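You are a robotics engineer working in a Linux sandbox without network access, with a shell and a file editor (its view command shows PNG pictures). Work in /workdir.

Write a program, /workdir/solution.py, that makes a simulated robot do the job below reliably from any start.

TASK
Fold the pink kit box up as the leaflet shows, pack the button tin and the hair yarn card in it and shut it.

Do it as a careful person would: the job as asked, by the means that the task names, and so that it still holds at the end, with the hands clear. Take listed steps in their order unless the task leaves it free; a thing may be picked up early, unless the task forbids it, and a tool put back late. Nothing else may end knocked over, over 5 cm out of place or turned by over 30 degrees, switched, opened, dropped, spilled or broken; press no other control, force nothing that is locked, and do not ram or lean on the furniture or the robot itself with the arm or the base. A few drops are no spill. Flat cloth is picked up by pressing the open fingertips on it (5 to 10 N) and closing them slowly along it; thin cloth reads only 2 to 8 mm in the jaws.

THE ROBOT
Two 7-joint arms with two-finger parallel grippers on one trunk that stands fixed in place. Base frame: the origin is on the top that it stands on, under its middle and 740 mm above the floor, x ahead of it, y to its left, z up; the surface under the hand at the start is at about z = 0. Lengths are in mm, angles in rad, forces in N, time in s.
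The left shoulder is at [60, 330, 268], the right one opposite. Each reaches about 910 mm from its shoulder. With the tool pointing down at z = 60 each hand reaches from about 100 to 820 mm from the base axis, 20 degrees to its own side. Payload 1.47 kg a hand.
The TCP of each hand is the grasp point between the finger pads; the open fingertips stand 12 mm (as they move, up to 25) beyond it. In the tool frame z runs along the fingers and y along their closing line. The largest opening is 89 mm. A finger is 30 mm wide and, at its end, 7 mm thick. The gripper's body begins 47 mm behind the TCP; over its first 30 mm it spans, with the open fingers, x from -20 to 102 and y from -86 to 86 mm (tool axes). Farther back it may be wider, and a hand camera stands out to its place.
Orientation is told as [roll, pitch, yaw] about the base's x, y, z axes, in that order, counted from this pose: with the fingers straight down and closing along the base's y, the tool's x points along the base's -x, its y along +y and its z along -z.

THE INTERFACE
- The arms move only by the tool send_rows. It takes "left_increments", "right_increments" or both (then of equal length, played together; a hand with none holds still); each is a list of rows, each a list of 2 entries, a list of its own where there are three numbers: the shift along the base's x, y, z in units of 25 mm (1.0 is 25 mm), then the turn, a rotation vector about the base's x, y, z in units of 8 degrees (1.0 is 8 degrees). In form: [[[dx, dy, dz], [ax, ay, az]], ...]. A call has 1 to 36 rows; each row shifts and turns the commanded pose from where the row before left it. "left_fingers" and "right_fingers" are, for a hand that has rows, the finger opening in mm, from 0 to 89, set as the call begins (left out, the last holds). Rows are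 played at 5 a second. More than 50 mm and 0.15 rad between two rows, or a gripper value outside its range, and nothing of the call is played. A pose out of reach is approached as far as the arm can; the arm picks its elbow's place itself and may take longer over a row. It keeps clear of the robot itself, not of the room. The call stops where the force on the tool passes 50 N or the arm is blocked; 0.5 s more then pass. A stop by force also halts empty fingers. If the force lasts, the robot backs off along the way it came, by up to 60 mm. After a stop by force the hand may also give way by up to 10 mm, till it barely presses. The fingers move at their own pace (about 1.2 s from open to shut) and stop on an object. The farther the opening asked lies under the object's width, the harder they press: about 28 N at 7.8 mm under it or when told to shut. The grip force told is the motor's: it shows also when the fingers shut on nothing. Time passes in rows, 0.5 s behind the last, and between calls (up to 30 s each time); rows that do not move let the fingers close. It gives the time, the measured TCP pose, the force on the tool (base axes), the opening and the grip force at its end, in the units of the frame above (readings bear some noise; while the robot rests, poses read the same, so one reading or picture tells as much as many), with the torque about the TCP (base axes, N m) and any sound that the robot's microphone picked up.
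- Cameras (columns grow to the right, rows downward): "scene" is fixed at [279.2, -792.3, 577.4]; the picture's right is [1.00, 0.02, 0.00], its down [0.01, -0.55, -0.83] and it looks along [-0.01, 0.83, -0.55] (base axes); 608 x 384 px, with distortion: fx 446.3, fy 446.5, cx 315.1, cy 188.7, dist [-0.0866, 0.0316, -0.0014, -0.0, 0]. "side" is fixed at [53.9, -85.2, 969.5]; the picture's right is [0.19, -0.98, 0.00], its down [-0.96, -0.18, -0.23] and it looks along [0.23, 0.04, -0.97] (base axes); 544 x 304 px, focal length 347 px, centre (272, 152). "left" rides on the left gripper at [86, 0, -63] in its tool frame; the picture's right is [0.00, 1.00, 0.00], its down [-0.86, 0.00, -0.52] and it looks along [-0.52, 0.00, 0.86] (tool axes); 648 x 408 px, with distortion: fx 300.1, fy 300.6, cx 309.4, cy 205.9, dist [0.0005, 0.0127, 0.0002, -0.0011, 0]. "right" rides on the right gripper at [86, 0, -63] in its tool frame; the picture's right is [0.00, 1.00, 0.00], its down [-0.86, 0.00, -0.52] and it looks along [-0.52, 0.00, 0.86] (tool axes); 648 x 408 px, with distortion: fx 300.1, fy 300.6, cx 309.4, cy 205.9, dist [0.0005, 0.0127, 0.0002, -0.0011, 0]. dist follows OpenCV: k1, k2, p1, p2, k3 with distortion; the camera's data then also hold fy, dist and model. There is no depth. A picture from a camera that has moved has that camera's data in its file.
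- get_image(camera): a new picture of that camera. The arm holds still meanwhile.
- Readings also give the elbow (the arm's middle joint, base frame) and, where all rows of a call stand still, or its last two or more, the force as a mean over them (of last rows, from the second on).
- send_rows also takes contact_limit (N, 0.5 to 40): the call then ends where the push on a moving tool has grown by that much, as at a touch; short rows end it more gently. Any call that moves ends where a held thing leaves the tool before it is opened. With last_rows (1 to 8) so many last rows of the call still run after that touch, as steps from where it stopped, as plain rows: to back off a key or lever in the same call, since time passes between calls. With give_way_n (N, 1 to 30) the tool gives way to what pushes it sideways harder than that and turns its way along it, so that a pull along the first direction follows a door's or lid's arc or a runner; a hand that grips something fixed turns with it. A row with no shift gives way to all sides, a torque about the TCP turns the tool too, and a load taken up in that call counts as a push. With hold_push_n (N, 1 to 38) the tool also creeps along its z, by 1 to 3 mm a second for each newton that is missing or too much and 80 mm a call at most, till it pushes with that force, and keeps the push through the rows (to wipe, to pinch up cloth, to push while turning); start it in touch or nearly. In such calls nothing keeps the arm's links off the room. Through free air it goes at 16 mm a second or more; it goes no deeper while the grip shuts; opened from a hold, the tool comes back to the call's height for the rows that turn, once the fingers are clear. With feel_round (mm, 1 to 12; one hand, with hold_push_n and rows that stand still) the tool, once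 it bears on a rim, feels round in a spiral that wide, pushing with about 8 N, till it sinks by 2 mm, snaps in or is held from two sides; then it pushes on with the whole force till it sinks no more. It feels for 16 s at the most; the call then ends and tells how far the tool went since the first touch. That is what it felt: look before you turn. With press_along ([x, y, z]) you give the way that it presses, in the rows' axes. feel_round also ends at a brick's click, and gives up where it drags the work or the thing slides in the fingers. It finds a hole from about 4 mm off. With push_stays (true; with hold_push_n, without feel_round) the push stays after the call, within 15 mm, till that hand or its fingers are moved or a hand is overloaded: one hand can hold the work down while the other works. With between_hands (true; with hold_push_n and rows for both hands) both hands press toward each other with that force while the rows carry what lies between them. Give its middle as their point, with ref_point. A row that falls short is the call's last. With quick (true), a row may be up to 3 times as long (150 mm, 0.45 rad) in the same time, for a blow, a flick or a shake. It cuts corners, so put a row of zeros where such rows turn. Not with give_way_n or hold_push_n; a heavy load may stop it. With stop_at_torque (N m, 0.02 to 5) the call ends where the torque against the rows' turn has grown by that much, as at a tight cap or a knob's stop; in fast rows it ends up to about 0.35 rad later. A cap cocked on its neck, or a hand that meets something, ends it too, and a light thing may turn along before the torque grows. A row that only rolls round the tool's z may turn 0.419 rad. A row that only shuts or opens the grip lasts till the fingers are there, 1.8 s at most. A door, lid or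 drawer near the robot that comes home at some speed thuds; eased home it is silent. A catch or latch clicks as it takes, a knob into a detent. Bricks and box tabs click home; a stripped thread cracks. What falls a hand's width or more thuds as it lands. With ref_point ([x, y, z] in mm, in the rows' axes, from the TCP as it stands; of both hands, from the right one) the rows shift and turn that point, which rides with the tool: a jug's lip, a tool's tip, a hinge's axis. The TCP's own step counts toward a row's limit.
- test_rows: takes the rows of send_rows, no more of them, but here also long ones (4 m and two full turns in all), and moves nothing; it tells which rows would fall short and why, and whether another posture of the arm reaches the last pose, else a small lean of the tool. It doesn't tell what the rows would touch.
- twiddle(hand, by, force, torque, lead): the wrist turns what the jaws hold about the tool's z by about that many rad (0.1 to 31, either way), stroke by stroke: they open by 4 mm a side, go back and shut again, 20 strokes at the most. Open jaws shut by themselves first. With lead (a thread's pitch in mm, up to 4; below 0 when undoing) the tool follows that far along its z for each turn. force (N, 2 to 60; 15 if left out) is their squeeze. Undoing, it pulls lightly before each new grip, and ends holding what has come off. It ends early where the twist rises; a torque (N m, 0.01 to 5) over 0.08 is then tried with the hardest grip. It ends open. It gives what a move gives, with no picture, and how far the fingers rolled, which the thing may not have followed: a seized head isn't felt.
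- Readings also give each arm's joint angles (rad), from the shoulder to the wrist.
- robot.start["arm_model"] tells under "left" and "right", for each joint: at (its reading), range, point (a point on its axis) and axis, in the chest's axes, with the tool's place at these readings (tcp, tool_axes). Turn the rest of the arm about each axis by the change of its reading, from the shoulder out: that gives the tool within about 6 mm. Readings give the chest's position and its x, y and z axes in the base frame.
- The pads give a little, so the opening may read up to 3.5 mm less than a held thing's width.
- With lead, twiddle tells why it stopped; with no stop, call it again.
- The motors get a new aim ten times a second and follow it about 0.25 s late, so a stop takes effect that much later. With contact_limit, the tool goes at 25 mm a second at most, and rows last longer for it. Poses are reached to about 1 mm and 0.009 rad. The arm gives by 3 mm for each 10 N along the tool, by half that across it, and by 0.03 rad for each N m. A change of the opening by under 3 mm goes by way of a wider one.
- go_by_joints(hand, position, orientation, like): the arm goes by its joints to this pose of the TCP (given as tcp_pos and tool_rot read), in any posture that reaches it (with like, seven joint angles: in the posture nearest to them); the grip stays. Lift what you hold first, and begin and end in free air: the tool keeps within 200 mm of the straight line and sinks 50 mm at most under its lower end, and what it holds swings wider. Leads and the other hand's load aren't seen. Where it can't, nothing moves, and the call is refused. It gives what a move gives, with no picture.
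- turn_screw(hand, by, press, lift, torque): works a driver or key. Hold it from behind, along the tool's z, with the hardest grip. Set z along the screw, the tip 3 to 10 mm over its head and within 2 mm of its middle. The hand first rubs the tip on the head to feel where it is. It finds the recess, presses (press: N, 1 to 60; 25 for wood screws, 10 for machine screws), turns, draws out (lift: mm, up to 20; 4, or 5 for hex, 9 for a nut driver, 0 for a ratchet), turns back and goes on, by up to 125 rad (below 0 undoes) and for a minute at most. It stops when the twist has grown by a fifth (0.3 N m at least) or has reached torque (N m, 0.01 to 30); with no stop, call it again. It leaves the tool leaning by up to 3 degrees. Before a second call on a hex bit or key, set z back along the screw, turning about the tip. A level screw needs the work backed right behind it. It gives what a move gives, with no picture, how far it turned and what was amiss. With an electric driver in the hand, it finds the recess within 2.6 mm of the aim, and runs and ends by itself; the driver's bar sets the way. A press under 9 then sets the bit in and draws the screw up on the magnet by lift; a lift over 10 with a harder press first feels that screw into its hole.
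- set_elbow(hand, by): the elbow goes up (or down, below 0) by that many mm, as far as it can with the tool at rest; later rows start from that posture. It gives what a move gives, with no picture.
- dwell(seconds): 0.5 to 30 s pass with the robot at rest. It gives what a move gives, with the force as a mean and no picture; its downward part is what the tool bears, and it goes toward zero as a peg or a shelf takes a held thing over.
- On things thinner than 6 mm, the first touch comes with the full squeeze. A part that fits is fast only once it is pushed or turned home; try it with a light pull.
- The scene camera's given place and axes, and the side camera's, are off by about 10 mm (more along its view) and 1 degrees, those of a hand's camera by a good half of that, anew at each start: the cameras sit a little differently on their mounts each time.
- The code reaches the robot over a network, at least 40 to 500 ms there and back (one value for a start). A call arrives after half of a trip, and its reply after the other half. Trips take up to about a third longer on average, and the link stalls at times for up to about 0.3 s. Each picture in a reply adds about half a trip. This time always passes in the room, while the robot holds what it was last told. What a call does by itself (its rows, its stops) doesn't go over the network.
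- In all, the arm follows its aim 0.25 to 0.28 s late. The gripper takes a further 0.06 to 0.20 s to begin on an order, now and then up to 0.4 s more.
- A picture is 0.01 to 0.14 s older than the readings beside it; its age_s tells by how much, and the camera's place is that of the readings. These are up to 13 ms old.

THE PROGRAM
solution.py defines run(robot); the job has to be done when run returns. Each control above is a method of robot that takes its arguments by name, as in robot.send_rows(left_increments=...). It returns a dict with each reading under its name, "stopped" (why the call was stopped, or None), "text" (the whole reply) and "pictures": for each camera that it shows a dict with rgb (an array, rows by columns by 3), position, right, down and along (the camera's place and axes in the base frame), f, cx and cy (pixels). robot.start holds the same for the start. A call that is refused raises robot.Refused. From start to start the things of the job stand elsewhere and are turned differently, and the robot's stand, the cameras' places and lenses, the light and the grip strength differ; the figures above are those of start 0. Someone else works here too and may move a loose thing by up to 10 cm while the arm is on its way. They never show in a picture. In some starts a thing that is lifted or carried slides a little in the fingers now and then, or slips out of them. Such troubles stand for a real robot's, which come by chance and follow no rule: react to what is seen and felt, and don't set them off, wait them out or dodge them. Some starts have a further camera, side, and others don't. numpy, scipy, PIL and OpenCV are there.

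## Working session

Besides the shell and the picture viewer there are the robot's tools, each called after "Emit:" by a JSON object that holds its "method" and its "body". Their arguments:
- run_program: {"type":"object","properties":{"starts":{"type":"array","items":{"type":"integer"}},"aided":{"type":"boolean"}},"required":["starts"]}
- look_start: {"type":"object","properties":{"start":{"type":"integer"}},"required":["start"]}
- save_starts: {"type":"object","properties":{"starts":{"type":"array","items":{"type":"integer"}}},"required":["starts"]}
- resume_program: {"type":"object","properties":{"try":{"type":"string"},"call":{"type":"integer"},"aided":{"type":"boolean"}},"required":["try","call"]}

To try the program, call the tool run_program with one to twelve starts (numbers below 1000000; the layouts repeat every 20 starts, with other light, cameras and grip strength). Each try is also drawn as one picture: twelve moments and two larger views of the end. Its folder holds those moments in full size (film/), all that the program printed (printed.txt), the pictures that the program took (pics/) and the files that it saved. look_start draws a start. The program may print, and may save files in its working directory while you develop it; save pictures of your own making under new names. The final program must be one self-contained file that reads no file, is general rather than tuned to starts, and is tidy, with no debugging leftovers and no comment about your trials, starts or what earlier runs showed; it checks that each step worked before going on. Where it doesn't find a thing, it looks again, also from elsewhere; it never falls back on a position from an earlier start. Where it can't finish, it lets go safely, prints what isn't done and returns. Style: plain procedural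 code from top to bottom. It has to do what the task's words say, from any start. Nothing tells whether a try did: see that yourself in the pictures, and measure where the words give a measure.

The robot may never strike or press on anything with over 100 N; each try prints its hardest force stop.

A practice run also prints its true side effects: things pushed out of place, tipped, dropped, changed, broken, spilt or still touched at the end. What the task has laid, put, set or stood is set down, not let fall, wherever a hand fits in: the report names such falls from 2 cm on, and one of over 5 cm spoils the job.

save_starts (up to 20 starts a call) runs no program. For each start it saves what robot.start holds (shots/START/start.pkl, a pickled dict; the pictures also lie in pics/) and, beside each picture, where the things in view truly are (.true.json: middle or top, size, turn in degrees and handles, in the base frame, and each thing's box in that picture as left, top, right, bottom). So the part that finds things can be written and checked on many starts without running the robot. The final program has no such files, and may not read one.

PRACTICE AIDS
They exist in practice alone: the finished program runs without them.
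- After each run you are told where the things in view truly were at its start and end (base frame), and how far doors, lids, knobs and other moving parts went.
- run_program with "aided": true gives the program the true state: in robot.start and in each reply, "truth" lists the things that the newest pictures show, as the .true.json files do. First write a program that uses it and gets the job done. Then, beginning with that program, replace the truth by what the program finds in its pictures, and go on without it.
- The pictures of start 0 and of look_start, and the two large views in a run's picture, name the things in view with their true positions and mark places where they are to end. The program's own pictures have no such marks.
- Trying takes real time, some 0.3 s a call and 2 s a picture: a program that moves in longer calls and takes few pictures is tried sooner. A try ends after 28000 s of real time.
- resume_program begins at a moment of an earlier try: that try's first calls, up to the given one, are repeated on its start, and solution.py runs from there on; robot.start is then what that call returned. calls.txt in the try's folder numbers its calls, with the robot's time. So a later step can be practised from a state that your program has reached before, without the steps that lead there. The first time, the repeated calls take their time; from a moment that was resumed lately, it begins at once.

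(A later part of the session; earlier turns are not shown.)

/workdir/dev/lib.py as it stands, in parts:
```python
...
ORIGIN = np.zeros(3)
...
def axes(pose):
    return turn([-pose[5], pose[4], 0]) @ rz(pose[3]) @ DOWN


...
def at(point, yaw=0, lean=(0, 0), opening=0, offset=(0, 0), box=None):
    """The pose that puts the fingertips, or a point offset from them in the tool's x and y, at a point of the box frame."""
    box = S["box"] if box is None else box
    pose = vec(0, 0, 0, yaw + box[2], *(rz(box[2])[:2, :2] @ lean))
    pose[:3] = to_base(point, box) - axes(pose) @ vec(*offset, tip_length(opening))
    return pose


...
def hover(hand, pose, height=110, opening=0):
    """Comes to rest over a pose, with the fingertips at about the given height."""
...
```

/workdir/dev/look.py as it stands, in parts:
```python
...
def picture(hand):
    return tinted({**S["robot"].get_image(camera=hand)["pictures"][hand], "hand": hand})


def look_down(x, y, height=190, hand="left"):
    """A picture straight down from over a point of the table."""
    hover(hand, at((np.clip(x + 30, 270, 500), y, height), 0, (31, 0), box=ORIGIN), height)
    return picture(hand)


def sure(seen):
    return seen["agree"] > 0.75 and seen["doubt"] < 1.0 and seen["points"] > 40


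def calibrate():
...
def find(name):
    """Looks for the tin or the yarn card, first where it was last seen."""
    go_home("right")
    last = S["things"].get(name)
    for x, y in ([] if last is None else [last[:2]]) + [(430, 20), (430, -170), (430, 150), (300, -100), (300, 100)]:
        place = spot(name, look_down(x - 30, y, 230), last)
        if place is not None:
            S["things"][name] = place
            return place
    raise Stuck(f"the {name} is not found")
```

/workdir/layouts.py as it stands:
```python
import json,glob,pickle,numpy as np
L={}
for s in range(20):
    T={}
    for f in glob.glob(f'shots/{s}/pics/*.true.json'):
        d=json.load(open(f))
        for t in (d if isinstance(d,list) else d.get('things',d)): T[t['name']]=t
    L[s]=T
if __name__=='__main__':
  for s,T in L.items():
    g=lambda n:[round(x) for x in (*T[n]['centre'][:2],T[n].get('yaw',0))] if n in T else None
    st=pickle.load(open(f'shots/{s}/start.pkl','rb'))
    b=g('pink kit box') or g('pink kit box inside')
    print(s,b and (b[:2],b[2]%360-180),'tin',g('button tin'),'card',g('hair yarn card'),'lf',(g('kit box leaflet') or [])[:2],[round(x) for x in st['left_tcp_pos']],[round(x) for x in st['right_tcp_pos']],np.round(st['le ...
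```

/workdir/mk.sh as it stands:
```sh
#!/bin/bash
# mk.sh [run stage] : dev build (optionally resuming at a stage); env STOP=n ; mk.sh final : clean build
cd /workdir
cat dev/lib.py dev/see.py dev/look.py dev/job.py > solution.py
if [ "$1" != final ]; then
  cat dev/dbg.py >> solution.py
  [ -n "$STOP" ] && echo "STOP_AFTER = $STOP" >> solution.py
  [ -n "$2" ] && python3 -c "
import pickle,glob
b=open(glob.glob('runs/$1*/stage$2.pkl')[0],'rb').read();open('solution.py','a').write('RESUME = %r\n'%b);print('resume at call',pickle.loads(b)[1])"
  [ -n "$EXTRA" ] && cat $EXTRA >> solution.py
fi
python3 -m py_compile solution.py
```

```bash
cd /workdir; cat dev/job.py
```

```text
# ---------------------------------------------------------------- Holding the box and moving it

# Places of the box at which both arms can work on it in easy postures.
TRAY_PLACE, WING_PLACE, FLAP_PLACE, PACK_PLACE = vec(290, -100, 0), vec(268, 20, 0), vec(240, -5, 30), vec(300, -110, 20)


def other(hand):
    return HANDS[hand == "left"]


def bear_down(hand, newtons):
    """Presses down on what is just under the fingertips, and keeps pressing while the other hand works."""
    move(hand, S["aim"][hand], rest=10, hold_push_n=newtons, push_stays=True, press_along=[0, 0, -1])
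    if force(hand)[2] < 0.5 * newtons:
        raise Setback("the box is not held down")
    S["holder"] = hand, tip(hand)


def hold(hand, point, facing, lean, newtons=30):
    """Pins the card to the table with shut fingers."""
    go_home(other(hand))
    pose = at((*point, 12), heading(facing, hand), lean)
    hover(hand, pose, 70)
    lower(hand, pose)
    bear_down(hand, newtons)


def follow():
    """The box goes along with the holding finger where that gives way."""
    hand, spot_held = S["holder"]
    S["box"] = S["box"] + rz(S["box"][2]) @ ((tip(hand) - spot_held) * (1, 1, 0))


def attempt(action, *args):
    """Makes one attempt at an action, and takes the hands off the box whether it worked or not."""
    S["holder"] = None
    try:
        action(*args)
    except Setback as setback:
        print("Setback:", setback)
    holder = S["holder"][0] if S["holder"] else "left"
    for hand in (other(holder), holder):
        if 1 < width(hand) < 30:
            grip(hand, 45)
        rise(hand, 90)
        if hand == "right" or holder == "right":
            go_home(hand)


def slide_box(target):
    """Slides the box over the table: by its front wall once that is locked, till then by its far side."""
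    locked = S["folds"].get("inner wall")
    hand, point, facing, thickness = ("left", (0, 73.3, 20), (1, 0), 10) if locked else ("right", (76.6, 0, 16), (0, 1), 3)
    yaw = heading(facing, hand)
    go_home(other(hand))
    hover(hand, at(point, yaw), opening=45)
    confirm(hand)
    hover(hand, at(point, yaw), 58, 45)
    lower(hand, at(point, yaw, opening=45))
    grip(hand, 0)
    if abs(width(hand) - thickness) > 2.5:
        raise Setback("the wall is not in the fingers")
    go(hand, [at(point, yaw, opening=thickness, box=box) for box in np.linspace(S["box"], target, 5)], step=15, swing=4)
    S["box"] = target.copy()
    grip(hand, 45)


def bring_box(target):
    for _ in range(5):
        if np.linalg.norm((S["box"] - target) * (1, 1, 3)) < 16:
            return
        attempt(slide_box, target)
        inspect()
    raise Stuck("the box does not slide into reach")


# ---------------------------------------------------------------- Sides, wings and flap

def lift_edge(hand, hinge, out, angle, push=13.0):
    """Lifts a flat panel by the friction of a fingertip pushed against its cut edge."""
    press(hand, 5)
    if tip(hand, HEEL)[2] > 2:
        raise Setback("the finger has come down on something")
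    for _ in range(14):
        felt = force(hand)
        if felt @ out > push - 1.5:
            break
        sink = np.clip((3.5 - felt[2]) * 0.2 + max(tip(hand, HEEL)[2] - 0.1, 0), -0.5, 1.5)
        nudge(hand, -out * np.clip((push - felt @ out) * 0.45, 0.7, 2.5) - UP * sink)
    for _ in range(40):
        follow()
        arm = tip(hand, HEEL) - hinge
        now = np.arctan2(arm[2], arm @ out)
        if np.degrees(now) > angle:
            return
        radial = out * np.cos(now) + UP * np.sin(now)
        ahead = UP * np.cos(now + 0.07) - out * np.sin(now + 0.07)
        if force(hand) @ radial < 0.2 * push:
            break
        nudge(hand, 6 * ahead - radial * np.clip((push - force(hand) @ radial) * 0.3, -2, 2))
    raise Setback("the edge has slipped off the finger")


def bend_over(name, hand, hinge, length, angle, holding):
    """Lifts a panel a little, gets behind it, bends it well past upright and lets it spring back."""
    hinge, out = vec(*hinge, CARD / 2), vec(*PANELS[name][2], 0)
    yaw = heading(out, hand)

    def pose(r, z, lean=0):
        return at(hinge + out * r + UP * (z - CARD / 2), yaw, out[:2] * lean, offset=HEEL)

    hold(other(hand), *holding)
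    hover(hand, pose(length + 6, 0))
    confirm(hand)
    hover(hand, pose(length + 6, 0), 30)
    lower(hand, pose(length + 6, 3 if S["folds"].get(name, 0) < 14 else 7))
    if S["folds"].get(name, 0) < 14:
        lift_edge(hand, hinge, out, 48)
        go(hand, [pose(length + 5, 0.85 * length), pose(length + 5, 7)], step=12)
        follow()
    radius = length - 8
    scoop = [pose(length * np.cos(a) + 1, 1.5 + length * np.sin(a) - lap) for a, lap in zip(np.radians([22, 35, 48, 62]), [12, 11, 10, 9])]
    go(hand, scoop + [pose(0, radius)], step=6, rest=1)
    for a in [115, 135, angle - 8, angle - 4, angle, angle]:
        follow()
        inward, z = polar((0, CARD / 2), radius, a, CARD / 2)
        go(hand, pose(-inward, z, 10), step=6, rest=2)
    S["folds"][name] = 88
    go(hand, [pose(-0.5 * radius, radius + 4, 10), pose(12, length + 18)], step=12)


def fold_upright(name, place, hand, hinge, length, angle, least, holding):
    """Folds a panel till it stays upright by itself, bending it further over each time that it falls short."""
    for _ in range(5):
        if place is not None:
            bring_box(place)
        attempt(bend_over, name, hand, hinge, length, angle, holding)
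        inspect(name, over=(0, max(hinge[1], -200)))
        if S["folds"][name] >= least:
            return
        if S["folds"][name] > 70:
            angle = min(angle + least + 2 - S["folds"][name], 169)
    raise Stuck(f"the {name} does not stay up")


def fold_sides():
    fold_upright("far side", None, "right", (76.6, 0), 47.4, 158, 87, ((-55, 0), (0, 1), (0, 3)))
    fold_upright("near side", TRAY_PLACE, "left", (-76.6, 0), 47.4, 158, 87, ((40, 0), (1, 0), (8, -25)))


def fold_wings_and_flap():
    fold_upright("far wing", WING_PLACE, "right", (71.9, -208), 38.4, 151, 84, ((-38, -208), (-1, 0), (-8, 25)))
    fold_upright("near wing", WING_PLACE, "left", (-71.9, -208), 38.4, 151, 84, ((38, -208), (1, 0), (8, -25)))
    fold_upright("flap", FLAP_PLACE, "right", (0, -266.7), 37.8, 163, 84, ((0, -165), (-1, 0), (15, 18)))


# ---------------------------------------------------------------- Ears

EARS = {"far front ear": (1, 1), "near front ear": (-1, 1), "far back ear": (1, -1), "near back ear": (-1, -1)}


def bend_ear(hand, name, angle):
    """Sweeps an ear inwards from outside the box and bends it well past square."""
    sx, sy = EARS[name]
    yaw, a = heading((-1, 0), hand), np.radians(angle)
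    slant = 20 if name == "near back ear" else 0

    def pose(inward, outward, z=14, lean=0):
        return at((sx * (76.6 - inward), sy * (73.3 + outward), z), yaw, (lean, 0))

    hover(hand, pose(-50 - slant / 2, 24, 20, slant), 60)
    lower(hand, pose(-50 - slant / 2, 24, 20, slant))
    for goal in ((10 - slant / 2, 34, 20, slant), (35, 22, 16, slant / 2), (46, -10), (44, -34), (36 * np.sin(a) + 19, 36 * np.cos(a) - 6)):
        follow()
        go(hand, pose(*goal), step=8, rest=2)
    go(hand, [pose(52, -44), pose(52, -44, 75)], step=15)
    S["folds"][name] = 88


def square_side(hand, sx):
    """Pushes a side back upright; bending the ears over presses it outwards."""
    yaw = heading((-1, 0), hand)

    def pose(x, z=30):
        return at((sx * (x + 15), -20, z), yaw)

    hover(hand, pose(100), 60)
    lower(hand, pose(100))
    follow()
    go(hand, pose(76), step=6, rest=2)
    go(hand, [pose(95), pose(95, 75)], step=15)


def bend_front_ears(names):
    hold("right", (0, -45), (-1, 0), (15, -20))
    hover("left", at((0, 130, 0), heading((-1, 0), "left")))
    confirm("left")
    for name in names:
        bend_ear("left", name, 159)


def bend_back_ears(names):
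    hold("left", (0, 135), (-1, 0), (0, 10))
    hover("right", at((60, -100, 0), heading((-1, 0), "right")))
    confirm("right")
    for name, sx in (("far back ear", 1), ("near back ear", -1)):
        if name in names:
            bend_ear("right", name, 159)
        square_side("right", sx)


def fold_ears():
    bring_box(TRAY_PLACE)
    attempt(bend_front_ears, list(EARS)[:2])
    inspect("far side", "near side", over=(0, 0))
    attempt(bend_back_ears, list(EARS)[2:])
    inspect("far side", "near side", over=(0, 0))


# ---------------------------------------------------------------- Front wall and inner wall

def raise_front_wall():
    """Lifts the front wall together with the inner wall, and bends it upright against the ears."""
    yaw = heading((0, 1), "left")

    def pose(y, z):
        return at((0, y, z), yaw, offset=HEEL)

    hover("left", pose(181, 0))
    confirm("left")
    hover("left", pose(181, 0), 30)
    lower("left", pose(181, 3))
    lift_edge("left", vec(0, 127, CARD / 2), vec(0, 1, 0), 56, 14)
    go("left", [pose(180, 44), pose(180, 3)], step=12)
    follow()
    for a, radius, lap in zip(np.radians([9, 18, 28, 40, 52, 65, 90, 105]), [95, 93, 92, 91, 90, 90, 90, 90], [12, 12, 12, 13, 16, 20, 27, 27]):
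        go("left", pose(76.7 + radius * np.cos(a), 1.5 + radius * np.sin(a) - lap), step=6, rest=1)
    go("left", pose(125, 75), step=15)


def roll_inner_wall():
    """One finger backs the front wall while the other rolls the inner wall over the ears and down inside."""
    yaw = heading((1, 0), "left")

    def pose(y, z, lean, opening):
        return at((36, y, z), yaw, (18, lean), opening, (0, -opening / 2))

    go("left", [at((20, 190, 80), heading((0, 1), "left")), pose(190, 60, 33, 50)], opening=50)
    follow()
    go("left", [pose(180, 38, 33, 50), pose(80, 38, 33, 50), pose(80, 23, 33, 50)], step=6, rest=1)
    for opening, z, lean in ((45, 19, 30), (39, 17, 24), (33, 17, 19), (27, 17, 14), (21, 17, 9), (16, 16, 4), (12, 15, 0)):
        for _ in range(2):
            if go("left", pose(79.5, z, lean, opening), opening=opening, step=6, rest=1, may_stop=True):
                break
    rise("right", 75)
    S["holder"] = "left", None
    grip("left", 0)
    grip("left", 7)
    if not 6 < width("left") < 13:
        raise Setback("the inner wall is not pinched against the front wall")


def press_tabs():
    """Presses on the rolled wall till its two tabs click into their slots."""
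    S["box"] = S["box"] + rz(S["box"][2]) @ (0, tip("left")[1] - 73.3, 0)
    yaw = heading((0, 1), "right")
    way = [((-90, -30, 100), heading((-1, 0), "right")), ((-90, -30, 100), yaw), ((-60, 71, 75), yaw), ((-45, 71, 62), yaw), ((-45, 71, 58), yaw)]
    go("right", [at(point, facing, (-18, 0)) for point, facing in way], step=20)
    clicks = 0
    for _ in range(16):
        nudge("right", -2.5 * UP)
        clicks += S["last"]["text"].count("click")
        if clicks >= 2 or force("right")[2] > 36:
            break
    nudge("right", 25 * UP)
    grip("left", 50)
    S["clicks"] = clicks


def make_front_wall():
    hold("right", (0, -15), (-1, 0), (12, -12))
    raise_front_wall()
    roll_inner_wall()
    press_tabs()
    S["folds"].update({"front wall": 90, "wall top": 82, "inner wall": 97})


def lock_front_wall():
    bring_box(TRAY_PLACE)
    attempt(make_front_wall)
    inspect("front wall", over=(0, 0))
    if S["folds"].get("front wall", 0) < 84:
        raise Stuck("the inner wall is not locked")


# ---------------------------------------------------------------- Back wall and lid

BACK_HINGE, LID_HINGE = (-76.7, 1.5), (-76.7, 48.5)


def hold_front(point, lean, newtons):
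    """Holds the box down by the top of its front wall; the point is where the finger's inner corner goes."""
    yaw = heading((0, 1), "left")
    go_home("right")
    hover("left", at(point, yaw, lean, offset=HEEL), 130)
    confirm("left")
    hover("left", at(point, yaw, lean, offset=HEEL), 85)
    lower("left", at(point, yaw, lean, offset=HEEL))
    bear_down("left", newtons)


def behind_lid(y, z, lean=-30):
    return at((-15, y, z), heading((0, 1), "right"), (5, lean), offset=TOE)


def bend_back_wall():
    """Lifts the lid by its flap, gets behind it and bends the back wall upright; it springs back half open."""
    yaw, flap = heading((1, 0), "right"), S["folds"]["flap"]

    def pose(angle, opening):
        return at((-15, *polar(polar(BACK_HINGE, 190.5, angle), 16, angle + flap)), yaw, (-5, angle + flap - 90), opening)

    hold_front((33, 66, 63), (30, 10), 22)
    hover("right", pose(0, 40), opening=40)
    confirm("right")
    hover("right", pose(0, 40), 48, 40)
    lower("right", pose(0, 40))
    grip("right", 0)
    if not 1 < width("right") < 6:
        raise Setback("the flap is not in the fingers")
    go("right", [pose(angle, 3) for angle in [*range(6, 55, 6), *range(48, 23, -6)]], step=15, swing=4)
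    grip("right", 40)
    S["folds"]["back wall"] = 20
    rise("right", 150)
    go_home("right", behind_lid(0, 0)[3])
    follow()
    go("right", [behind_lid(-275, 150, -10), behind_lid(-275, 20), behind_lid(-250, 20)], opening=0, step=20)
    arc = ((14, 172), (24, 168), (35, 164), (50, 160), (65, 160), (80, 162), (88, 164), (96, 166))
    go("right", [behind_lid(*polar(BACK_HINGE, radius, angle, 1.5)) for angle, radius in arc], step=12, rest=2)
    go("right", [behind_lid(*polar(BACK_HINGE, 160, angle, 8)) for angle in (80, 65, 50, 35, 25)] + [behind_lid(-265, 70)], step=10)
    S["folds"]["back wall"] = 37


def raise_back_wall():
    for _ in range(3):
        bring_box(FLAP_PLACE)
        attempt(bend_back_wall)
        inspect("back wall")
        if S["folds"]["back wall"] > 28:
            return
    raise Stuck("the back wall does not come up")


def push_lid_down():
    """Swings the lid over; its flap slides down the leaning finger on the front wall and into the box."""
    hold_front((25, 67, 64), (15, 22), 15)
    go_home("right", behind_lid(0, 0)[3])
    first = S["folds"]["back wall"] - 10
    y, z = polar(BACK_HINGE, 160, first, 4)
    go("right", [behind_lid(-270, 190, -20), behind_lid(-270, z), behind_lid(y, z)], opening=0, step=20)
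    go("right", [behind_lid(*polar(BACK_HINGE, 160, angle, 1.5)) for angle in np.linspace(first + 10, 96, 6)], step=12, rest=2)
    for angle in (108, 120, 130, 140, 147, 153, 158, 161, 164, 167, 169, 173, 176, 178, 180, 181, 182):
        if angle == 173:
            go("left", [shifted(measured("left"), (0, 3, 6)), shifted(measured("left"), (20, 70, 50))], step=10)
        elif angle < 173:
            follow()
        lean = np.interp(angle, (108, 169, 178), (-30, -14, 0))
        go("right", behind_lid(*polar(LID_HINGE, 113, angle, 1.5), lean), step=8, rest=2)
        if np.linalg.norm(force("right")) > 9:
            raise Setback("the lid does not go down")
    S["folds"].update({"back wall": 89, "lid": 91, "flap": 89})


def shut_lid():
    bring_box(PACK_PLACE)
    attempt(push_lid_down)
    inspect("lid", over=(150, 0))
    if S["folds"].get("lid", 0) < 86:
        raise Stuck("the lid is not shut")


# ---------------------------------------------------------------- The tin and the yarn card

BREADTH = {TIN: 49, YARN: 40}
RADIUS = {TIN: 25, YARN: 47}
IN_BOX = {YARN: ((22, -2), (0, 1)), TIN: ((-33, -2), (-1, 0))}  # where each lies, and on which side the camera is then


def take(name):
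    """Picks a thing up with the left hand; gives the height of the fingertips over its underside."""
    place, opening = S["things"][name], BREADTH[name] + 26
    for height in (120, 70):
        yaw = np.clip((place[2] + 35) % 180 - 35, -15, 145)
        hover("left", at((*place[:2], 0), yaw, box=ORIGIN), height, opening)
        seen = spot(name, picture("left"), place)
        if seen is None or np.linalg.norm(seen[:2] - place[:2]) > 25:
            raise Setback(f"the {name} is not where it was seen")
        place = S["things"][name] = seen
    floor = CARD * in_tray(place)
    hover("left", at((*place[:2], 0), yaw, box=ORIGIN), 55 if floor else 35, opening)
    lower("left", at((*place[:2], 5 + floor), yaw, opening=BREADTH[name], box=ORIGIN))
    grip("left", 0)
    if width("left") < 12:
        raise Setback(f"the {name} is not in the fingers")
    return tip("left")[2] - floor


def set_down(name, point, yaw, clearance):
    """Carries a thing just over what is in the way and lowers it till it stands on the table or the box's floor."""
    over_foot = take(name)
    held = width("left")
    above = at((*point, over_foot + clearance), yaw if yaw is not None else measured("left")[3], opening=held, box=ORIGIN)
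    lifted = measured("left")
    lifted[2] = above[2]
    go("left", [lifted, above], step=20, swing=6, rest=1)
    if width("left") < 12:
        raise Setback(f"the {name} has slipped out")
    S["things"][name] = vec(*point, above[3])
    go("left", shifted(above, -UP * (clearance + 12)), step=4, contact_limit=4, may_stop=True)
    grip("left", held + 14)


def in_tray(place):
    return bool(S["folds"].get("inner wall")) and (abs(to_box((*place[:2], 0))) < 75).all()


def room_for(name, views):
    """For each cell of the table: how much room a thing has there beside the folding, and beside other things."""
    needed = np.zeros(TABLE.shape[:2], np.uint8)
    for box in [*np.linspace(S["box"], TRAY_PLACE, 6), WING_PLACE, FLAP_PLACE, PACK_PLACE]:
        rim = to_base([(x, y, 0) for x, y in ((128, 180), (128, -270), (60, -310), (-128, -310), (-128, 180))], box)
        cv2.fillPoly(needed, [np.round((rim[:, 1::-1] - TABLE[0, 0, ::-1]) / CELL).astype(np.int32)], 1)
    bare = (np.max([plan(view, view["wood"], 0) for view in views], 0) > 0.5).astype(np.uint8)
    bare = cv2.morphologyEx(bare, cv2.MORPH_CLOSE, np.ones((2, 2)))
    return [cv2.distanceTransform(free, cv2.DIST_L2, 5) * CELL - RADIUS[name] for free in (1 - needed, bare)]


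def put_aside(name):
    """Sets a thing down where the folding cannot reach it, if it lies in the way."""
    for _ in range(4):
        place = find(name)
        distance = np.linalg.norm(TABLE - place[:2], axis=2)
        if room_for(name, [picture("left")])[0].flat[distance.argmin()] > 35:
            return
        from_work, from_things = room_for(name, [look_down(430, 60, 230), look_down(470, -120, 230)])
        merit = np.minimum(from_work - 45, 0) * 8 + np.minimum(from_things - 35, 0) * 10 - distance * 0.2 - np.maximum(TABLE[..., 0] - 600, 0)
        attempt(set_down, name, TABLE[np.unravel_index(merit.argmax(), merit.shape)], None, 26)
    raise Stuck(f"there is no room to put the {name} aside")


def clear_table():
    for name in (YARN, TIN):
        put_aside(name)
    inspect()


def is_packed(name, place):
    """Whether a thing lies on the box's floor, clear of where the lid's wings and flap come down."""
    ends = [place[:2] + rz(place[2])[:2, :2] @ (x, y) for x in (-42, 42) for y in (-20, 20)] if name == YARN else [place[:2]]
    reach = abs(to_box([(*end, 0) for end in ends])[:, :2] - (0, -3)) + 25 * (name == TIN)
    return (reach < (68, 65)).all()


def pack(name):
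    point, facing = IN_BOX[name]
    for _ in range(5):
        bring_box(PACK_PLACE)
        if is_packed(name, find(name)):
            return
        attempt(set_down, name, to_base((*point, 0))[:2], heading(facing, "left") + S["box"][2], 62)
        inspect()
    raise Stuck(f"the {name} is not in the box")


def pack_both():
    for name in (YARN, TIN):
        pack(name)


# ---------------------------------------------------------------- The job

STEPS = (
    ("find the blank", calibrate),
    ("clear the table", clear_table),
    ("fold the sides", fold_sides),
    ("fold the ears", fold_ears),
    ("lock the front wall", lock_front_wall),
    ("fold the wings and the flap", fold_wings_and_flap),
    ("raise the back wall", raise_back_wall),
    ("pack the tin and the yarn card", pack_both),
    ("shut the lid", shut_lid),
)


def begin(robot):
    S.update(robot=robot, last=robot.start, box=vec(0, 0, 0), folds={}, things={}, holder=None)
    S["mount"] = {hand: np.zeros(6) for hand in HANDS}
    S["aim"] = {hand: measured(hand) for hand in HANDS}


def run(robot):
    begin(robot)
    for k, (_, step) in enumerate(STEPS):
        try:
            step()
        except (Setback, Stuck, robot.Refused) as trouble:
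            print(f"Stopped: {trouble}. Not done: {', '.join(words for words, _ in STEPS[k:])}.")
            break
    else:
        print("The box is folded, packed and shut.")
    for hand in HANDS:
        go_home(hand)
```

```bash
cd /workdir; cat dev/dbg.py; cat off.py; cat /tmp/t8.py
```

```text
# ======================================================== development only
import builtins, pickle, json, time, traceback
_log = open("log.txt", "w")
KNOWN = ("time", "chest", "joint angles", "elbow", "_tcp_pos", "_tool_rot", "_wrist_force", "_moment", "_grip_width", "_finger_force", "allow a turn", "mean force", "truth", "still pressing", "stopped", "picture")
D = {"calls": 0, "T": {}, "angles": {}, "pics": 0}
NAMES = {"left side": "far side", "right side": "near side", "lid flap": "flap", "left lid wing": "far wing", "right lid wing": "near wing",
         "left front ear": "far front ear", "right front ear": "near front ear", "left back ear": "far back ear", "right back ear": "near back ear"}


def log(*a):
    builtins.print(*a, file=_log, flush=True)


def print(*a):
    builtins.print(*a); log("PRINT", *a)


def fm(v):
    return " ".join(f"{x:.1f}" for x in v)


def short(n):
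    return "".join(w[0] for w in n.split()) if " " in n else n


def true_state(T):
    """Box place and folds from the truth."""
    folds = {NAMES.get(n[13:], n[13:]): t["now"] for n, t in T.items() if "now" in t and n.startswith("pink")}
    b = T.get("pink kit box")
    if not b:
        return None, folds
    box = vec(*b["centre"][:2], b["yaw"] % 360 - 180)
    MID = {"far side": (100.4, 0), "near side": (-100.4, 0), "back wall": (0, -100.4), "lid": (0, -195.3), "flap": (0, -285.6), "front wall": (0, 100.4)}
    A, B = [(0, 0)], [b["centre"][:2]]
    fr = placed(ORIGIN, {**D["angles"], **folds})
    for n, t in T.items():
        k = NAMES.get(n[13:], n[13:])
        if k in MID and n.startswith("pink"):
            A.append((fr[k][0] @ (*MID[k], 1.5) + fr[k][1])[:2]); B.append(t["centre"][:2])
    if len(A) > 2:
        A, B = np.array(A, float), np.array(B, float)
        a, c = A - A.mean(0), B - B.mean(0)
        yaw = np.degrees(np.arctan2((a[:, 0] * c[:, 1] - a[:, 1] * c[:, 0]).sum(), (a * c).sum()))
        yaw = np.clip(yaw, box[2] - 0.5, box[2] + 0.5)
        box = vec(*(B.mean(0) - rz(yaw)[:2, :2] @ A.mean(0)), yaw)
    return box, folds


class Counted:
    def __init__(self, robot):
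        self.robot, self.start, self.Refused = robot, robot.start, robot.Refused

    def __getattr__(self, name):
        def call(**k):
            D["calls"] += 1
            r = getattr(self.robot, name)(**k)
            if "truth" in r:
                T = D["T"] = {t["name"]: t for t in r["truth"]}
                D["box"], f = true_state(T)
                D["new"] = {**D.get("new", {}), **{n: a for n, a in f.items() if abs(a - D["angles"].get(n, 0)) > 0.7}}
                D["angles"].update({n: a for n, a in f.items() if n in D["new"]})
                D["exact"] = {**D.get("exact", {}), **f}
            if name == "get_image":
                v = {a: (b.tolist() if hasattr(b, "tolist") else b) for a, b in r["pictures"][k["camera"]].items() if a != "rgb"}
                v.update(hand=k["camera"], stack=[f.name for f in traceback.extract_stack()[-7:-1] if not f.name.startswith("_")], mount={h: m.tolist() for h, m in S["mount"].items()}, sbox=S["box"].tolist(), sfolds=S["folds"],
                         tbox=None if D.get("box") is None else D["box"].tolist(), tfolds=D.get("exact", {}), things={n: [*D["T"][n]["centre"], D["T"][n]["yaw"]] for n in (TIN, YARN) if n in D["T"]})
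                cv2.imwrite(f"v{D['calls']:04d}.png", r["pictures"][k["camera"]]["rgb"][:, :, ::-1]); json.dump(v, open(f"v{D['calls']:04d}.json", "w"))
            else:
                S["last"] = r
                say([h for h in HANDS if h + "_increments" in k or k.get("hand") == h], name)
            return r
        return call


def changes():
    out = " ".join(f"{short(n)}={a}" for n, a in D.get("new", {}).items()); D["new"] = {}
    return out


def say(hands, name):
    r = S["last"]
    st = [f.name for f in traceback.extract_stack() if not f.name.startswith(("_", "<")) and f.name not in ("call", "say", "move", "go", "run", "attempt")]
    out = f"[{D['calls']}] {'/'.join(st[-2:])}"
    for h in hands:
        out += f" | {h[0]} {fm(tip(h))} F {fm(force(h))}" + (f" w{width(h)} g{r[h + '_finger_force']}" if width(h) > 0.5 else "")
        q = r[h + "_joint angles"]
        if np.hypot(q[1], q[5]) < 0.45 or q[3] > 2.9 or r[h + "_elbow"][2] < 430:
            out += f" POSTURE {fm(q)} z{r[h + '_elbow'][2]:.0f}"
    extra = [l for l in r["text"].splitlines() if not any(k in l.split(":")[0] for k in KNOWN)]
    extra = [e for e in extra if e not in D.setdefault("seen", set())]
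    D["seen"] |= {e for e in extra if "so far" in e}
    log(out, "STOP " + r["stopped"][:90] if r["stopped"] else "", [e[:160] for e in extra] or "", changes())


def spheres(pose, w):
    t = tip_length(w)
    L = []
    for s in (-1, 1):
        for x in (-7, 7):
            L += [(x, s * (w / 2 + 1), t - 8, 8), (x, s * (w / 2 + 3), t - 22, 9), (x, s * (w / 2 + 12), -20, 10)]
        L += [(0, s * (w * 0.35 + 28), -38, 13), (0, s * (w * 0.2 + 36), -52, 14), (0, s * 28, -68, 22), (0, s * 16, -95, 30), (-40, s * 8, -95, 22), (-40, s * 8, -115, 22)]
    L += [(0, 0, -68, 22), (0, 0, -125, 40), (0, 0, -160, 42), (0, 0, -200, 45), (0, 0, -245, 50), (88, 0, -68, 21), (65, 0, -92, 10), (45, 0, -112, 10)]
    L = np.array(L, float)
    return pose[:3] + L[:, :3] @ axes(pose).T, L[:, 3], L[:, :3]



def watch(hand, poses, opening):
    worst = {}
    o = HANDS[hand == "left"]
    b, rb, pb = spheres(measured(o), width(o))
    lf = D.setdefault("leaflets", {})
    lf.update({n: t["centre"][:2] for n, t in D["T"].items() if n == "kit box leaflet"})
    for i, pose in enumerate(poses):
        def note(k, d, part):
            j = np.unravel_index(d.argmin(), d.shape)
            if d[j] < worst.get(k, (6,))[0]:
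                worst[k] = (round(d[j]), f"{i}/{len(poses)}", [np.round(p[q]).astype(int).tolist() for p, q in zip(part, j)])
        c, r, p = spheres(pose, max(width(hand), opening or 0))
        note("hands", np.linalg.norm(c[:, None] - b[None], axis=2) - r[:, None] - rb[None], (p, pb))
        note("mast", np.hypot(c[:, 0], c[:, 1]) - r - np.where(c[:, 2] - r < 125, 68, 30), (p,))
        note("bases", np.hypot(c[:, 0] - 60, abs(c[:, 1]) - 330) - r - 62 + 1e3 * (c[:, 2] > 380), (p,))
        note("table", c[:, 2] - r - 15 + 1e3 * (p[:, 2] > -30), (p,))
        for name, at_ in lf.items():
            q = (c - vec(*at_, 0)) @ rz(-9)
            d = (-97 - q[:, 0]) * 0.89 + q[:, 2] * 0.455 - r
            note("leaflet", np.maximum(np.maximum(d, abs(q[:, 1]) - 210 - r), q[:, 2] - 265 - r), (p,))
    if worst:
        log("  NEAR", hand, worst)


_move0 = move


def move(hand, path, **k):
    P = [S["aim"][hand]] + (path if isinstance(path, list) else [path])
    watch(hand, [q for a, b in zip(P, P[1:]) for q in np.linspace(a, b, 2 + int(np.linalg.norm(b - a) / 12))], k.get("opening"))
    return _move0(hand, path, **k)


_fit0 = fit


def fit(views, box, folds, loose=(), **k):
    r = _fit0(views, box, folds, loose, **k)
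    if len(views) > 1 or k.get("spans") != (3,):
        t = D.get("box")
        err = "" if t is None else "err " + fm([*((r["box"] - t) * (1, 1, 0) @ rz(t[2]))[:2], r["box"][2] - t[2]])
        log(f"  FIT [{D['calls']}] {traceback.extract_stack()[-2].name} {views[0]['hand'][0]} {fm(r['box'])} {err} ag {r['agree']:.2f} n{r['points']} d{r['doubt']:.2f}",
            *[f"{short(n)} {r['folds'][n]:.1f}({D.get('exact', {}).get(n)})+-{r['fold doubt'][n]:.1f}" for n in loose], "|", changes())
    return r


_spot0 = spot


def spot(name, view, near=None):
    r = _spot0(name, view, near)
    t = D["T"].get(name)
    log(f"  SPOT [{D['calls']}] {name}", None if r is None else fm(r), t and (t["centre"], t["yaw"], t["tilt"]))
    return r


_begin0 = begin
RESUME = None
STOP_AFTER = 99


def begin(robot):
    _begin0(Counted(robot))
    if RESUME:
        k, calls, state, dd = pickle.loads(RESUME)
        S.update(state); D.update(dd); D["calls"] = calls; D["skip"] = k


def _staged(k, step):
    def _run():
        if k < D.get("skip", 0) or k > STOP_AFTER:
            return
        log(f"STAGE {k} {step.__name__} at call {D['calls']} t={S['last']['time']} real {time.time() - D.setdefault('t0', time.time()):.0f}")
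        open(f"stage{k}.pkl", "wb").write(pickle.dumps((k, D["calls"], {n: S[n] for n in ("box", "folds", "things", "mount")}, {n: D[n] for n in ("angles", "exact", "leaflets") if n in D})))
        try:
            step()
        except (Setback, Stuck):
            raise
        except Exception:
            log(traceback.format_exc()); raise
    return _run


STEPS = tuple((w, _staged(k, s)) for k, (w, s) in enumerate(STEPS))
import json,glob,time
exec(''.join(open(f'/workdir/dev/{n}.py').read() for n in ('lib','see','look','job')))
np.set_printoptions(precision=2,suppress=True,linewidth=200)
def load(path):
    path=path.rsplit('.',1)[0] if path.endswith(('.png','.json')) else path
    c=json.load(open(path+'.json'));c['rgb']=cv2.imread(path+'.png')[:,:,::-1].copy()
    for k in ('position','right','down','along'):c[k]=np.array(c[k])
    c['hand']=path.split('_')[-1];c['path']=path
    return tinted(c)
def fresh(): S['mount']={h:np.zeros(6) for h in HANDS}
def overlay(v,box,folds,scale=2,all=False):
    im=cv2.resize(np.clip(v['rgb'][:,:,::-1]*(130/v['rgb'].mean()),0,255).astype(np.uint8),None,fx=scale,fy=scale,interpolation=cv2.INTER_CUBIC)
    n,p,px,no=outline(v,box,folds)
    for q in px: cv2.circle(im,tuple(np.round((q+0.5)*scale-0.5).astype(int)),1,(0,255,0),-1)
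    cv2.putText(im,v['path'][-24:],(4,14),0,0.5,(0,255,255))
    return im
fresh()
exec(open('/workdir/off.py').read())
import pickle
from layouts import L
cal=pickle.load(open('v/cal.pkl','rb'))
for s,(box,m) in cal.items():
    S['mount']=dict(m)
    for n in (TIN,YARN):
        t=L[s][n];o=[]
        for f in sorted(glob.glob(f'runs/037_start{s}/pics/*left.png'))[1:]:
            p=spot(n,load(f))
            if p is None: o.append(None);continue
            d=(np.r_[p[:2]-t['centre'][:2],0]@rz(t['yaw']*(n==YARN)))[:2]
            o.append(np.round([*d,(p[2]-t['yaw']+90)%180-90 if n==YARN else 0],0))
        print(s,n,*o)
```

```bash
cd /workdir; PYTHONPATH=$PYTHONPATH:/workdir python3 /tmp/t8.py; nproc; free -g | head -2; ls runs | tail -8
```

```text
0 button tin [3. 2. 0.] [1. 1. 0.] [2. 6. 0.] [-4.  1.  0.] [ 3. -2.  0.]
0 hair yarn card [-0.  2.  0.] [ 1.  2. -1.] [-1.  2. -1.] [2. 1. 0.] [ 2.  1. -1.]
3 button tin None [2. 1. 0.] [4. 5. 0.] [-0. -0.  0.] [ 5. -3.  0.]
3 hair yarn card [ 1.  2. -2.] [ 2.  1. -1.] [ 0.  1. -1.] [ 5.  0. -1.] None
6 button tin None [-0.  2.  0.] [1. 7. 0.] [-2.  0.  0.] [ 2. -1.  0.]
6 hair yarn card [-1.  2. -1.] [-0.  2. -1.] None [ 2. -0. -1.] [ 1.  2. -4.]
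9 button tin None [2. 0. 0.] [5. 5. 0.] None [ 6. -1.  0.]
9 hair yarn card None [ 0.  2. -0.] [-2.  0. -0.] None [1. 0. 1.]
10 button tin [2. 0. 0.] [-0. -1.  0.] [2. 5. 0.] [-2.  0.  0.] [ 2. -2.  0.]
10 hair yarn card [-2.  1. -0.] [1. 3. 1.] [-2.  1.  0.] [1. 1. 0.] [0. 0. 0.]
2
               total        used        free      shared  buff/cache   available
Mem:               3           0           3           0           0           3
035_start7
036_start7
037_start0
037_start10
037_start3
037_start4
037_start6
037_start9
```

```bash
cd /workdir; ./mk.sh
```

```text
(no output)
```

Emit:
{"method": "run_program", "body": {"starts": [7], "aided": true}}

```text
start 7: the program crashed; ended at 2 s after 1 calls; force stops 0; side effects: none; picture: runs/038_start7/film.png
truly, at the start (base frame, mm): pink kit box middle [283.0, -113.0, 2.0], turned 166.0 degrees; button tin middle [521.0, 6.0, 10.0], turned 100.0 degrees; pink kit box inside top [283.0, -114.0, 3.0], turned 166.0 degrees; hair yarn card middle [473.0, -210.0, 10.0], turned -64.0 degrees; kit box leaflet middle [678.0, -223.0, 133.0], turned -99.0 degrees; pink kit box inner wall middle [322.0, 36.0, 2.0], turned to 0.0 degrees (shut 90.0, open 0.0); pink kit box wall top middle [315.0, 11.0, 2.0], turned to -0.0 degrees (shut 90.0, open 0.0); pink kit box left lid wing middle [321.0, -327.0, 2.0], turned to 0.0 degrees (shut 90.0, open 0.0); pink kit box left front ear middle [406.0, -38.0, 2.0], turned to -0.0 degrees (shut 90.0, open 0.0); thumb nut middle [440.0, 184.0, 8.0], turned -99.0 degrees; pink kit box front wall middle [308.0, -15.0, 2.0], turned to -0.0 degrees (shut 90.0, open 0.0); thread guide ring middle [315.0, 189.0, 6.0], turned -99.0 degrees; pink kit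 box left back ear middle [355.0, -234.0, 2.0], turned to 0.0 degrees (shut 90.0, open 0.0); thick mast rod middle [445.0, 275.0, 54.0], turned -99.0 degrees; spool pin middle [390.0, 283.0, 40.0], turned -99.0 degrees; white mast rod middle [499.0, 266.0, 53.0], turned -99.0 degrees
truly, at the end (base frame, mm): pink kit box middle [283.0, -113.0, 2.0], turned 166.0 degrees; button tin middle [521.0, 6.0, 10.0], turned 100.0 degrees; pink kit box inside top [283.0, -114.0, 3.0], turned 166.0 degrees; hair yarn card middle [473.0, -210.0, 10.0], turned -64.0 degrees; kit box leaflet middle [678.0, -223.0, 133.0], turned -99.0 degrees; pink kit box inner wall middle [322.0, 36.0, 2.0], turned to 0.0 degrees (shut 90.0, open 0.0); pink kit box wall top middle [315.0, 11.0, 2.0], turned to -0.0 degrees (shut 90.0, open 0.0); pink kit box left front ear middle [406.0, -38.0, 2.0], turned to -0.0 degrees (shut 90.0, open 0.0); thumb nut middle [440.0, 184.0, 8.0], turned -99.0 degrees; pink kit box front wall middle [308.0, -15.0, 2.0], turned to -0.0 degrees (shut 90.0, open 0.0); pink kit box left lid wing middle [321.0, -327.0, 2.0], turned to 0.0 degrees (shut 90.0, open 0.0); thread guide ring middle [315.0, 189.0, 6.0], turned -99.0 degrees; thick mast rod middle [445.0, 275.0, 54.0], turned -99.0 degrees; spool pin middle [390.0, 283.0, 40.0], turned -99.0 degrees; pink kit box left back ear middle [355.0, -234.0, 2.0], turned to 0.0 degrees (shut 90.0, open 0.0); white mast rod middle [499.0, 266.0, 53.0], turned -99.0 degrees
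truly, parts that move: pink kit box inner wall turns from 90 (shut) to 0 (open) degrees: 0 at the start, 0 to 0 on the way, 0 at the end; pink kit box wall top turns from 90 (shut) to 0 (open) degrees: -0 at the start, -0 to -0 on the way, -0 at the end; pink kit box left lid wing turns from 90 (shut) to 0 (open) degrees: 0 at the start, 0 to 0 on the way, 0 at the end; pink kit box left front ear turns from 90 (shut) to 0 (open) degrees: -0 at the start, -0 to -0 on the way, -0 at the end; pink kit box front wall turns from 90 (shut) to 0 (open) degrees: -0 at the start, -0 to -0 on the way, -0 at the end; pink kit box left back ear turns from 90 (shut) to 0 (open) degrees: 0 at the start, 0 to 0 on the way, 0 at the end
Traceback (most recent call last):
  File "solution.py", line 1043, in run
    step()
    ~~~~^^
  File "solution.py", line 1235, in _run
    step()
    ~~~~^^
  File "solution.py", line 484, in calibrate
    go_home("right")
    ~~~~~~~^^^^^^^^^
  File "solution.py", line 183, in go_home
    go(hand, [up, home, turned], may_stop=True)
    ~~^^^^^^^^^^^^^^^^^^^^^^^^^^^^^^^^^^^^^^^^^
  File "solution.py", line 144, in go
    return move(hand, path, **options)
  File "solution.py", line 1190, in move
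    return _move0(hand, path, **k)
  File "solution.py", line 131, in move
    reply = S["last"] = S["robot"].send_rows(**options)
                        ~~~~~~~~~~~~~~~~~~~~^^^^^^^^^^^
  File "solution.py", line 1122, in call
    say([h for h in HANDS if h + "_increments" in k or k.get("hand") == h], name)
    ~~~^^^^^^^^^^^^^^^^^^^^^^^^^^^^^^^^^^^^^^^^^^^^^^^^^^^^^^^^^^^^^^^^^^^^^^^^^^
  File "solution.py", line 1143, in say
    D["seen"] |= {e for e in extra if "so far" in e}
    ~^^^^^^^^
KeyError: 'seen'
```

```bash
cd /workdir; sed -i 's/"pics": 0}/"pics": 0, "seen": set()}/' dev/dbg.py; ./mk.sh; python3 -m pyflakes solution.py 2>&1 | head
```

```text
python3.13: No module named pyflakes
```

Emit:
{"method": "run_program", "body": {"starts": [7], "aided": true}}

```text
start 7: the program ran to its end; ended at 100 s after 35 calls; force stops 0; side effects: none; picture: runs/039_start7/film.png
truly, at the start (base frame, mm): pink kit box middle [283.0, -113.0, 2.0], turned 166.0 degrees; button tin middle [521.0, 6.0, 10.0], turned 100.0 degrees; pink kit box inside top [283.0, -114.0, 3.0], turned 166.0 degrees; hair yarn card middle [473.0, -210.0, 10.0], turned -64.0 degrees; kit box leaflet middle [678.0, -223.0, 133.0], turned -99.0 degrees; pink kit box inner wall middle [322.0, 36.0, 2.0], turned to 0.0 degrees (shut 90.0, open 0.0); pink kit box wall top middle [315.0, 11.0, 2.0], turned to -0.0 degrees (shut 90.0, open 0.0); pink kit box left lid wing middle [321.0, -327.0, 2.0], turned to 0.0 degrees (shut 90.0, open 0.0); pink kit box left front ear middle [406.0, -38.0, 2.0], turned to -0.0 degrees (shut 90.0, open 0.0); thumb nut middle [440.0, 184.0, 8.0], turned -99.0 degrees; pink kit box front wall middle [308.0, -15.0, 2.0],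 turned to -0.0 degrees (shut 90.0, open 0.0); thread guide ring middle [315.0, 189.0, 6.0], turned -99.0 degrees; pink kit box left back ear middle [355.0, -234.0, 2.0], turned to 0.0 degrees (shut 90.0, open 0.0); thick mast rod middle [445.0, 275.0, 54.0], turned -99.0 degrees; spool pin middle [390.0, 283.0, 40.0], turned -99.0 degrees; white mast rod middle [499.0, 266.0, 53.0], turned -99.0 degrees
truly, at the end (base frame, mm): pink kit box middle [283.0, -113.0, 2.0], turned 166.0 degrees; button tin middle [521.0, 6.0, 10.0], turned 100.0 degrees; pink kit box inside top [283.0, -114.0, 3.0], turned 166.0 degrees; hair yarn card middle [473.0, -210.0, 10.0], turned -64.0 degrees; thick mast rod middle [445.0, 275.0, 54.0], turned -99.0 degrees; white mast rod middle [499.0, 266.0, 53.0], turned -99.0 degrees; spool pin middle [390.0, 283.0, 40.0], turned -99.0 degrees; thumb nut middle [440.0, 184.0, 8.0], turned -99.0 degrees; spool pin middle [346.0, 290.0, 40.0], turned -99.0 degrees; pin block middle [400.0, 282.0, 10.0], turned -99.0 degrees; spool pin middle [301.0, 297.0, 40.0], turned -99.0 degrees; kit box leaflet middle [678.0, -223.0, 133.0], turned -99.0 degrees; thread guide ring middle [315.0, 189.0, 6.0], turned -99.0 degrees; pink kit box left lid wing middle [321.0, -327.0, 2.0], turned to 0.0 degrees (shut 90.0, open 0.0); thread stand base middle [395.0, 439.0, 14.0], turned -99.0 degrees; pink kit box left back ear middle [355.0, -234.0, 2.0], turned to 0.0 degrees (shut 90.0, open 0.0)
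truly, parts that move: pink kit box inner wall turns from 90 (shut) to 0 (open) degrees: 0 at the start, 0 to 0 on the way, 0 at the end; pink kit box wall top turns from 90 (shut) to 0 (open) degrees: -0 at the start, -0 to -0 on the way, -0 at the end; pink kit box left lid wing turns from 90 (shut) to 0 (open) degrees: 0 at the start, 0 to 0 on the way, 0 at the end; pink kit box left front ear turns from 90 (shut) to 0 (open) degrees: -0 at the start, -0 to -0 on the way, -0 at the end; pink kit box front wall turns from 90 (shut) to 0 (open) degrees: -0 at the start, -0 to -0 on the way, -0 at the end; pink kit box left back ear turns from 90 (shut) to 0 (open) degrees: 0 at the start, 0 to 0 on the way, 0 at the end; pink kit box right front ear turns from 90 (shut) to 0 (open) degrees: -0 at the start, -0 to -0 on the way, -0 at the end; pink kit box left side turns from 90 (shut) to 0 (open) degrees: -0 at the start, -0 to -0 on the way, -0 at the end
Stopped: the left hand was stopped: out of reach. Not done: clear the table, fold the sides, fold the ears, lock the front wall, fold the wings and the flap, raise the back wall, pack the tin and the yarn card, shut the lid.
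```

```bash
cd /workdir; cut -c1-230 runs/039_start7/log.txt | tail -50
```

```text
STAGE 0 calibrate at call 0 t=0.0 real -0
[1] calibrate/go_home | r 500.3 -400.6 252.0 F -0.1 -0.1 0.3 w88.8 g0.0   
[2] calibrate/go_home | r 499.9 -400.1 252.3 F 0.6 0.4 -0.8 w88.8 g0.2  ['right hand out of reach, approached as far as the arm can: row 1'] 
[3] look_down/hover | l 319.7 19.9 233.3 F -0.8 -0.6 -0.2   
[5] look_down/hover | l 318.6 -149.1 231.9 F 0.5 -0.5 -0.2   
[7] calibrate | l 221.7 -130.1 121.2 F -0.2 -0.3 -0.5   
[9] calibrate | l 269.7 -181.2 120.2 F -0.1 -0.1 0.2   
[11] calibrate | l 318.2 -129.1 119.6 F 0.1 0.3 -0.1   
[13] calibrate | l 272.1 -80.6 119.6 F 0.2 0.3 -0.2   
[15] calibrate/go_home | l 478.9 242.1 241.2 F -0.1 -0.3 -0.3   
[16] look_down/hover | r 321.7 -89.0 234.4 F 0.3 0.6 0.2   
[18] calibrate | r 218.7 -129.4 118.8 F -0.1 -0.1 -0.2   
[20] calibrate | r 269.5 -80.9 120.0 F 0.2 0.2 -0.3   
[22] calibrate | r 320.1 -130.8 120.5 F 0.1 0.0 0.0   
[24] calibrate | r 269.7 -179.9 119.9 F -0.1 -0.1 -0.3   
[26] calibrate/go_home | r 499.0 -399.2 242.7 F -0.4 0.1 -0.1   
  FIT [26] calibrate l 283.5 -110.7 -14.2 err -0.1 2.3 -0.2 ag 0.91 n1953 d0.10 | 
STAGE 1 clear_table at call 26 t=68.6 real 85
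[27] hover/go_home | l 105.4 387.8 241.2 F 0.1 -0.8 -0.4 POSTURE 1.9 -1.1 -1.2 2.0 -0.9 1.7 -2.2 z426   
[28] hover/go_home | l 105.6 387.2 240.9 F 0.0 0.0 0.7  ['left hand out of reach, approached as far as the arm can: row 1'] 
[29] look_down/hover | l 109.4 162.8 230.3 F 0.2 -0.7 0.4   
  SPOT [30] hair yarn card 475.2 -211.3 114.4 ([473.0, -210.0, 10.0], -64.0, 0)
[32] look_down/hover | l 129.8 208.7 234.9 F -0.1 0.1 0.2   
[34] look_down/hover | l 177.8 116.3 232.0 F -0.1 0.5 -0.3 POSTURE 0.6 1.1 -0.3 0.4 0.6 2.2 -2.5 z367  ['left hand out of reach, approached as far as the arm can: row 4 (row 4: the arm is stretched; short by 7.0 mm and 0.0 rad)'] 
PRINT Stopped: the left hand was stopped: out of reach. Not done: clear the table, fold the sides, fold the ears, lock the front wall, fold the wings and the flap, raise the back wall, pack the tin and the yarn card, shut the lid.
[35] go_home | l 102.7 387.2 242.3 F 0.3 0.7 -0.2   
```

```bash
cd /workdir; python3 - <<'E'
import re
p='dev/look.py';s=open(p).read()
old=s[s.index('def look_down'):s.index('def sure')]
new='''def look_down(x, y, height=190, hand="left"):
    """A picture with a point of the table in its middle: from straight above, or aslant where it lies far out."""
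    pose = at((0, y, height), 0, (np.interp(x, (330, 430), (31, 0)), 0), box=ORIGIN)
    camera, along = pose[:3] + axes(pose) @ (86, 0, -63), axes(pose) @ (-0.52, 0, 0.86)
    pose[0] = max(250, pose[0] + x - camera[0] + along[0] * camera[2] / along[2])
    hover(hand, pose, height)
    return picture(hand)


'''
s=s.replace(old,new).replace("look_down(x - 30, y, 230)","look_down(x, y, 230)")
open(p,'w').write(s)
p='dev/dbg.py';s=open(p).read()
s=s.replace('''        q = r[h + "_joint angles"]
''','''        q = r[h + "_joint angles"]
        if st[-1] in ("go_home", "hover"):
            out += f" e{r[h + '_elbow'][2]:.0f}"
''')
open(p,'w').write(s)
E
./mk.sh 039 1
```

```text
resume at call 26
```

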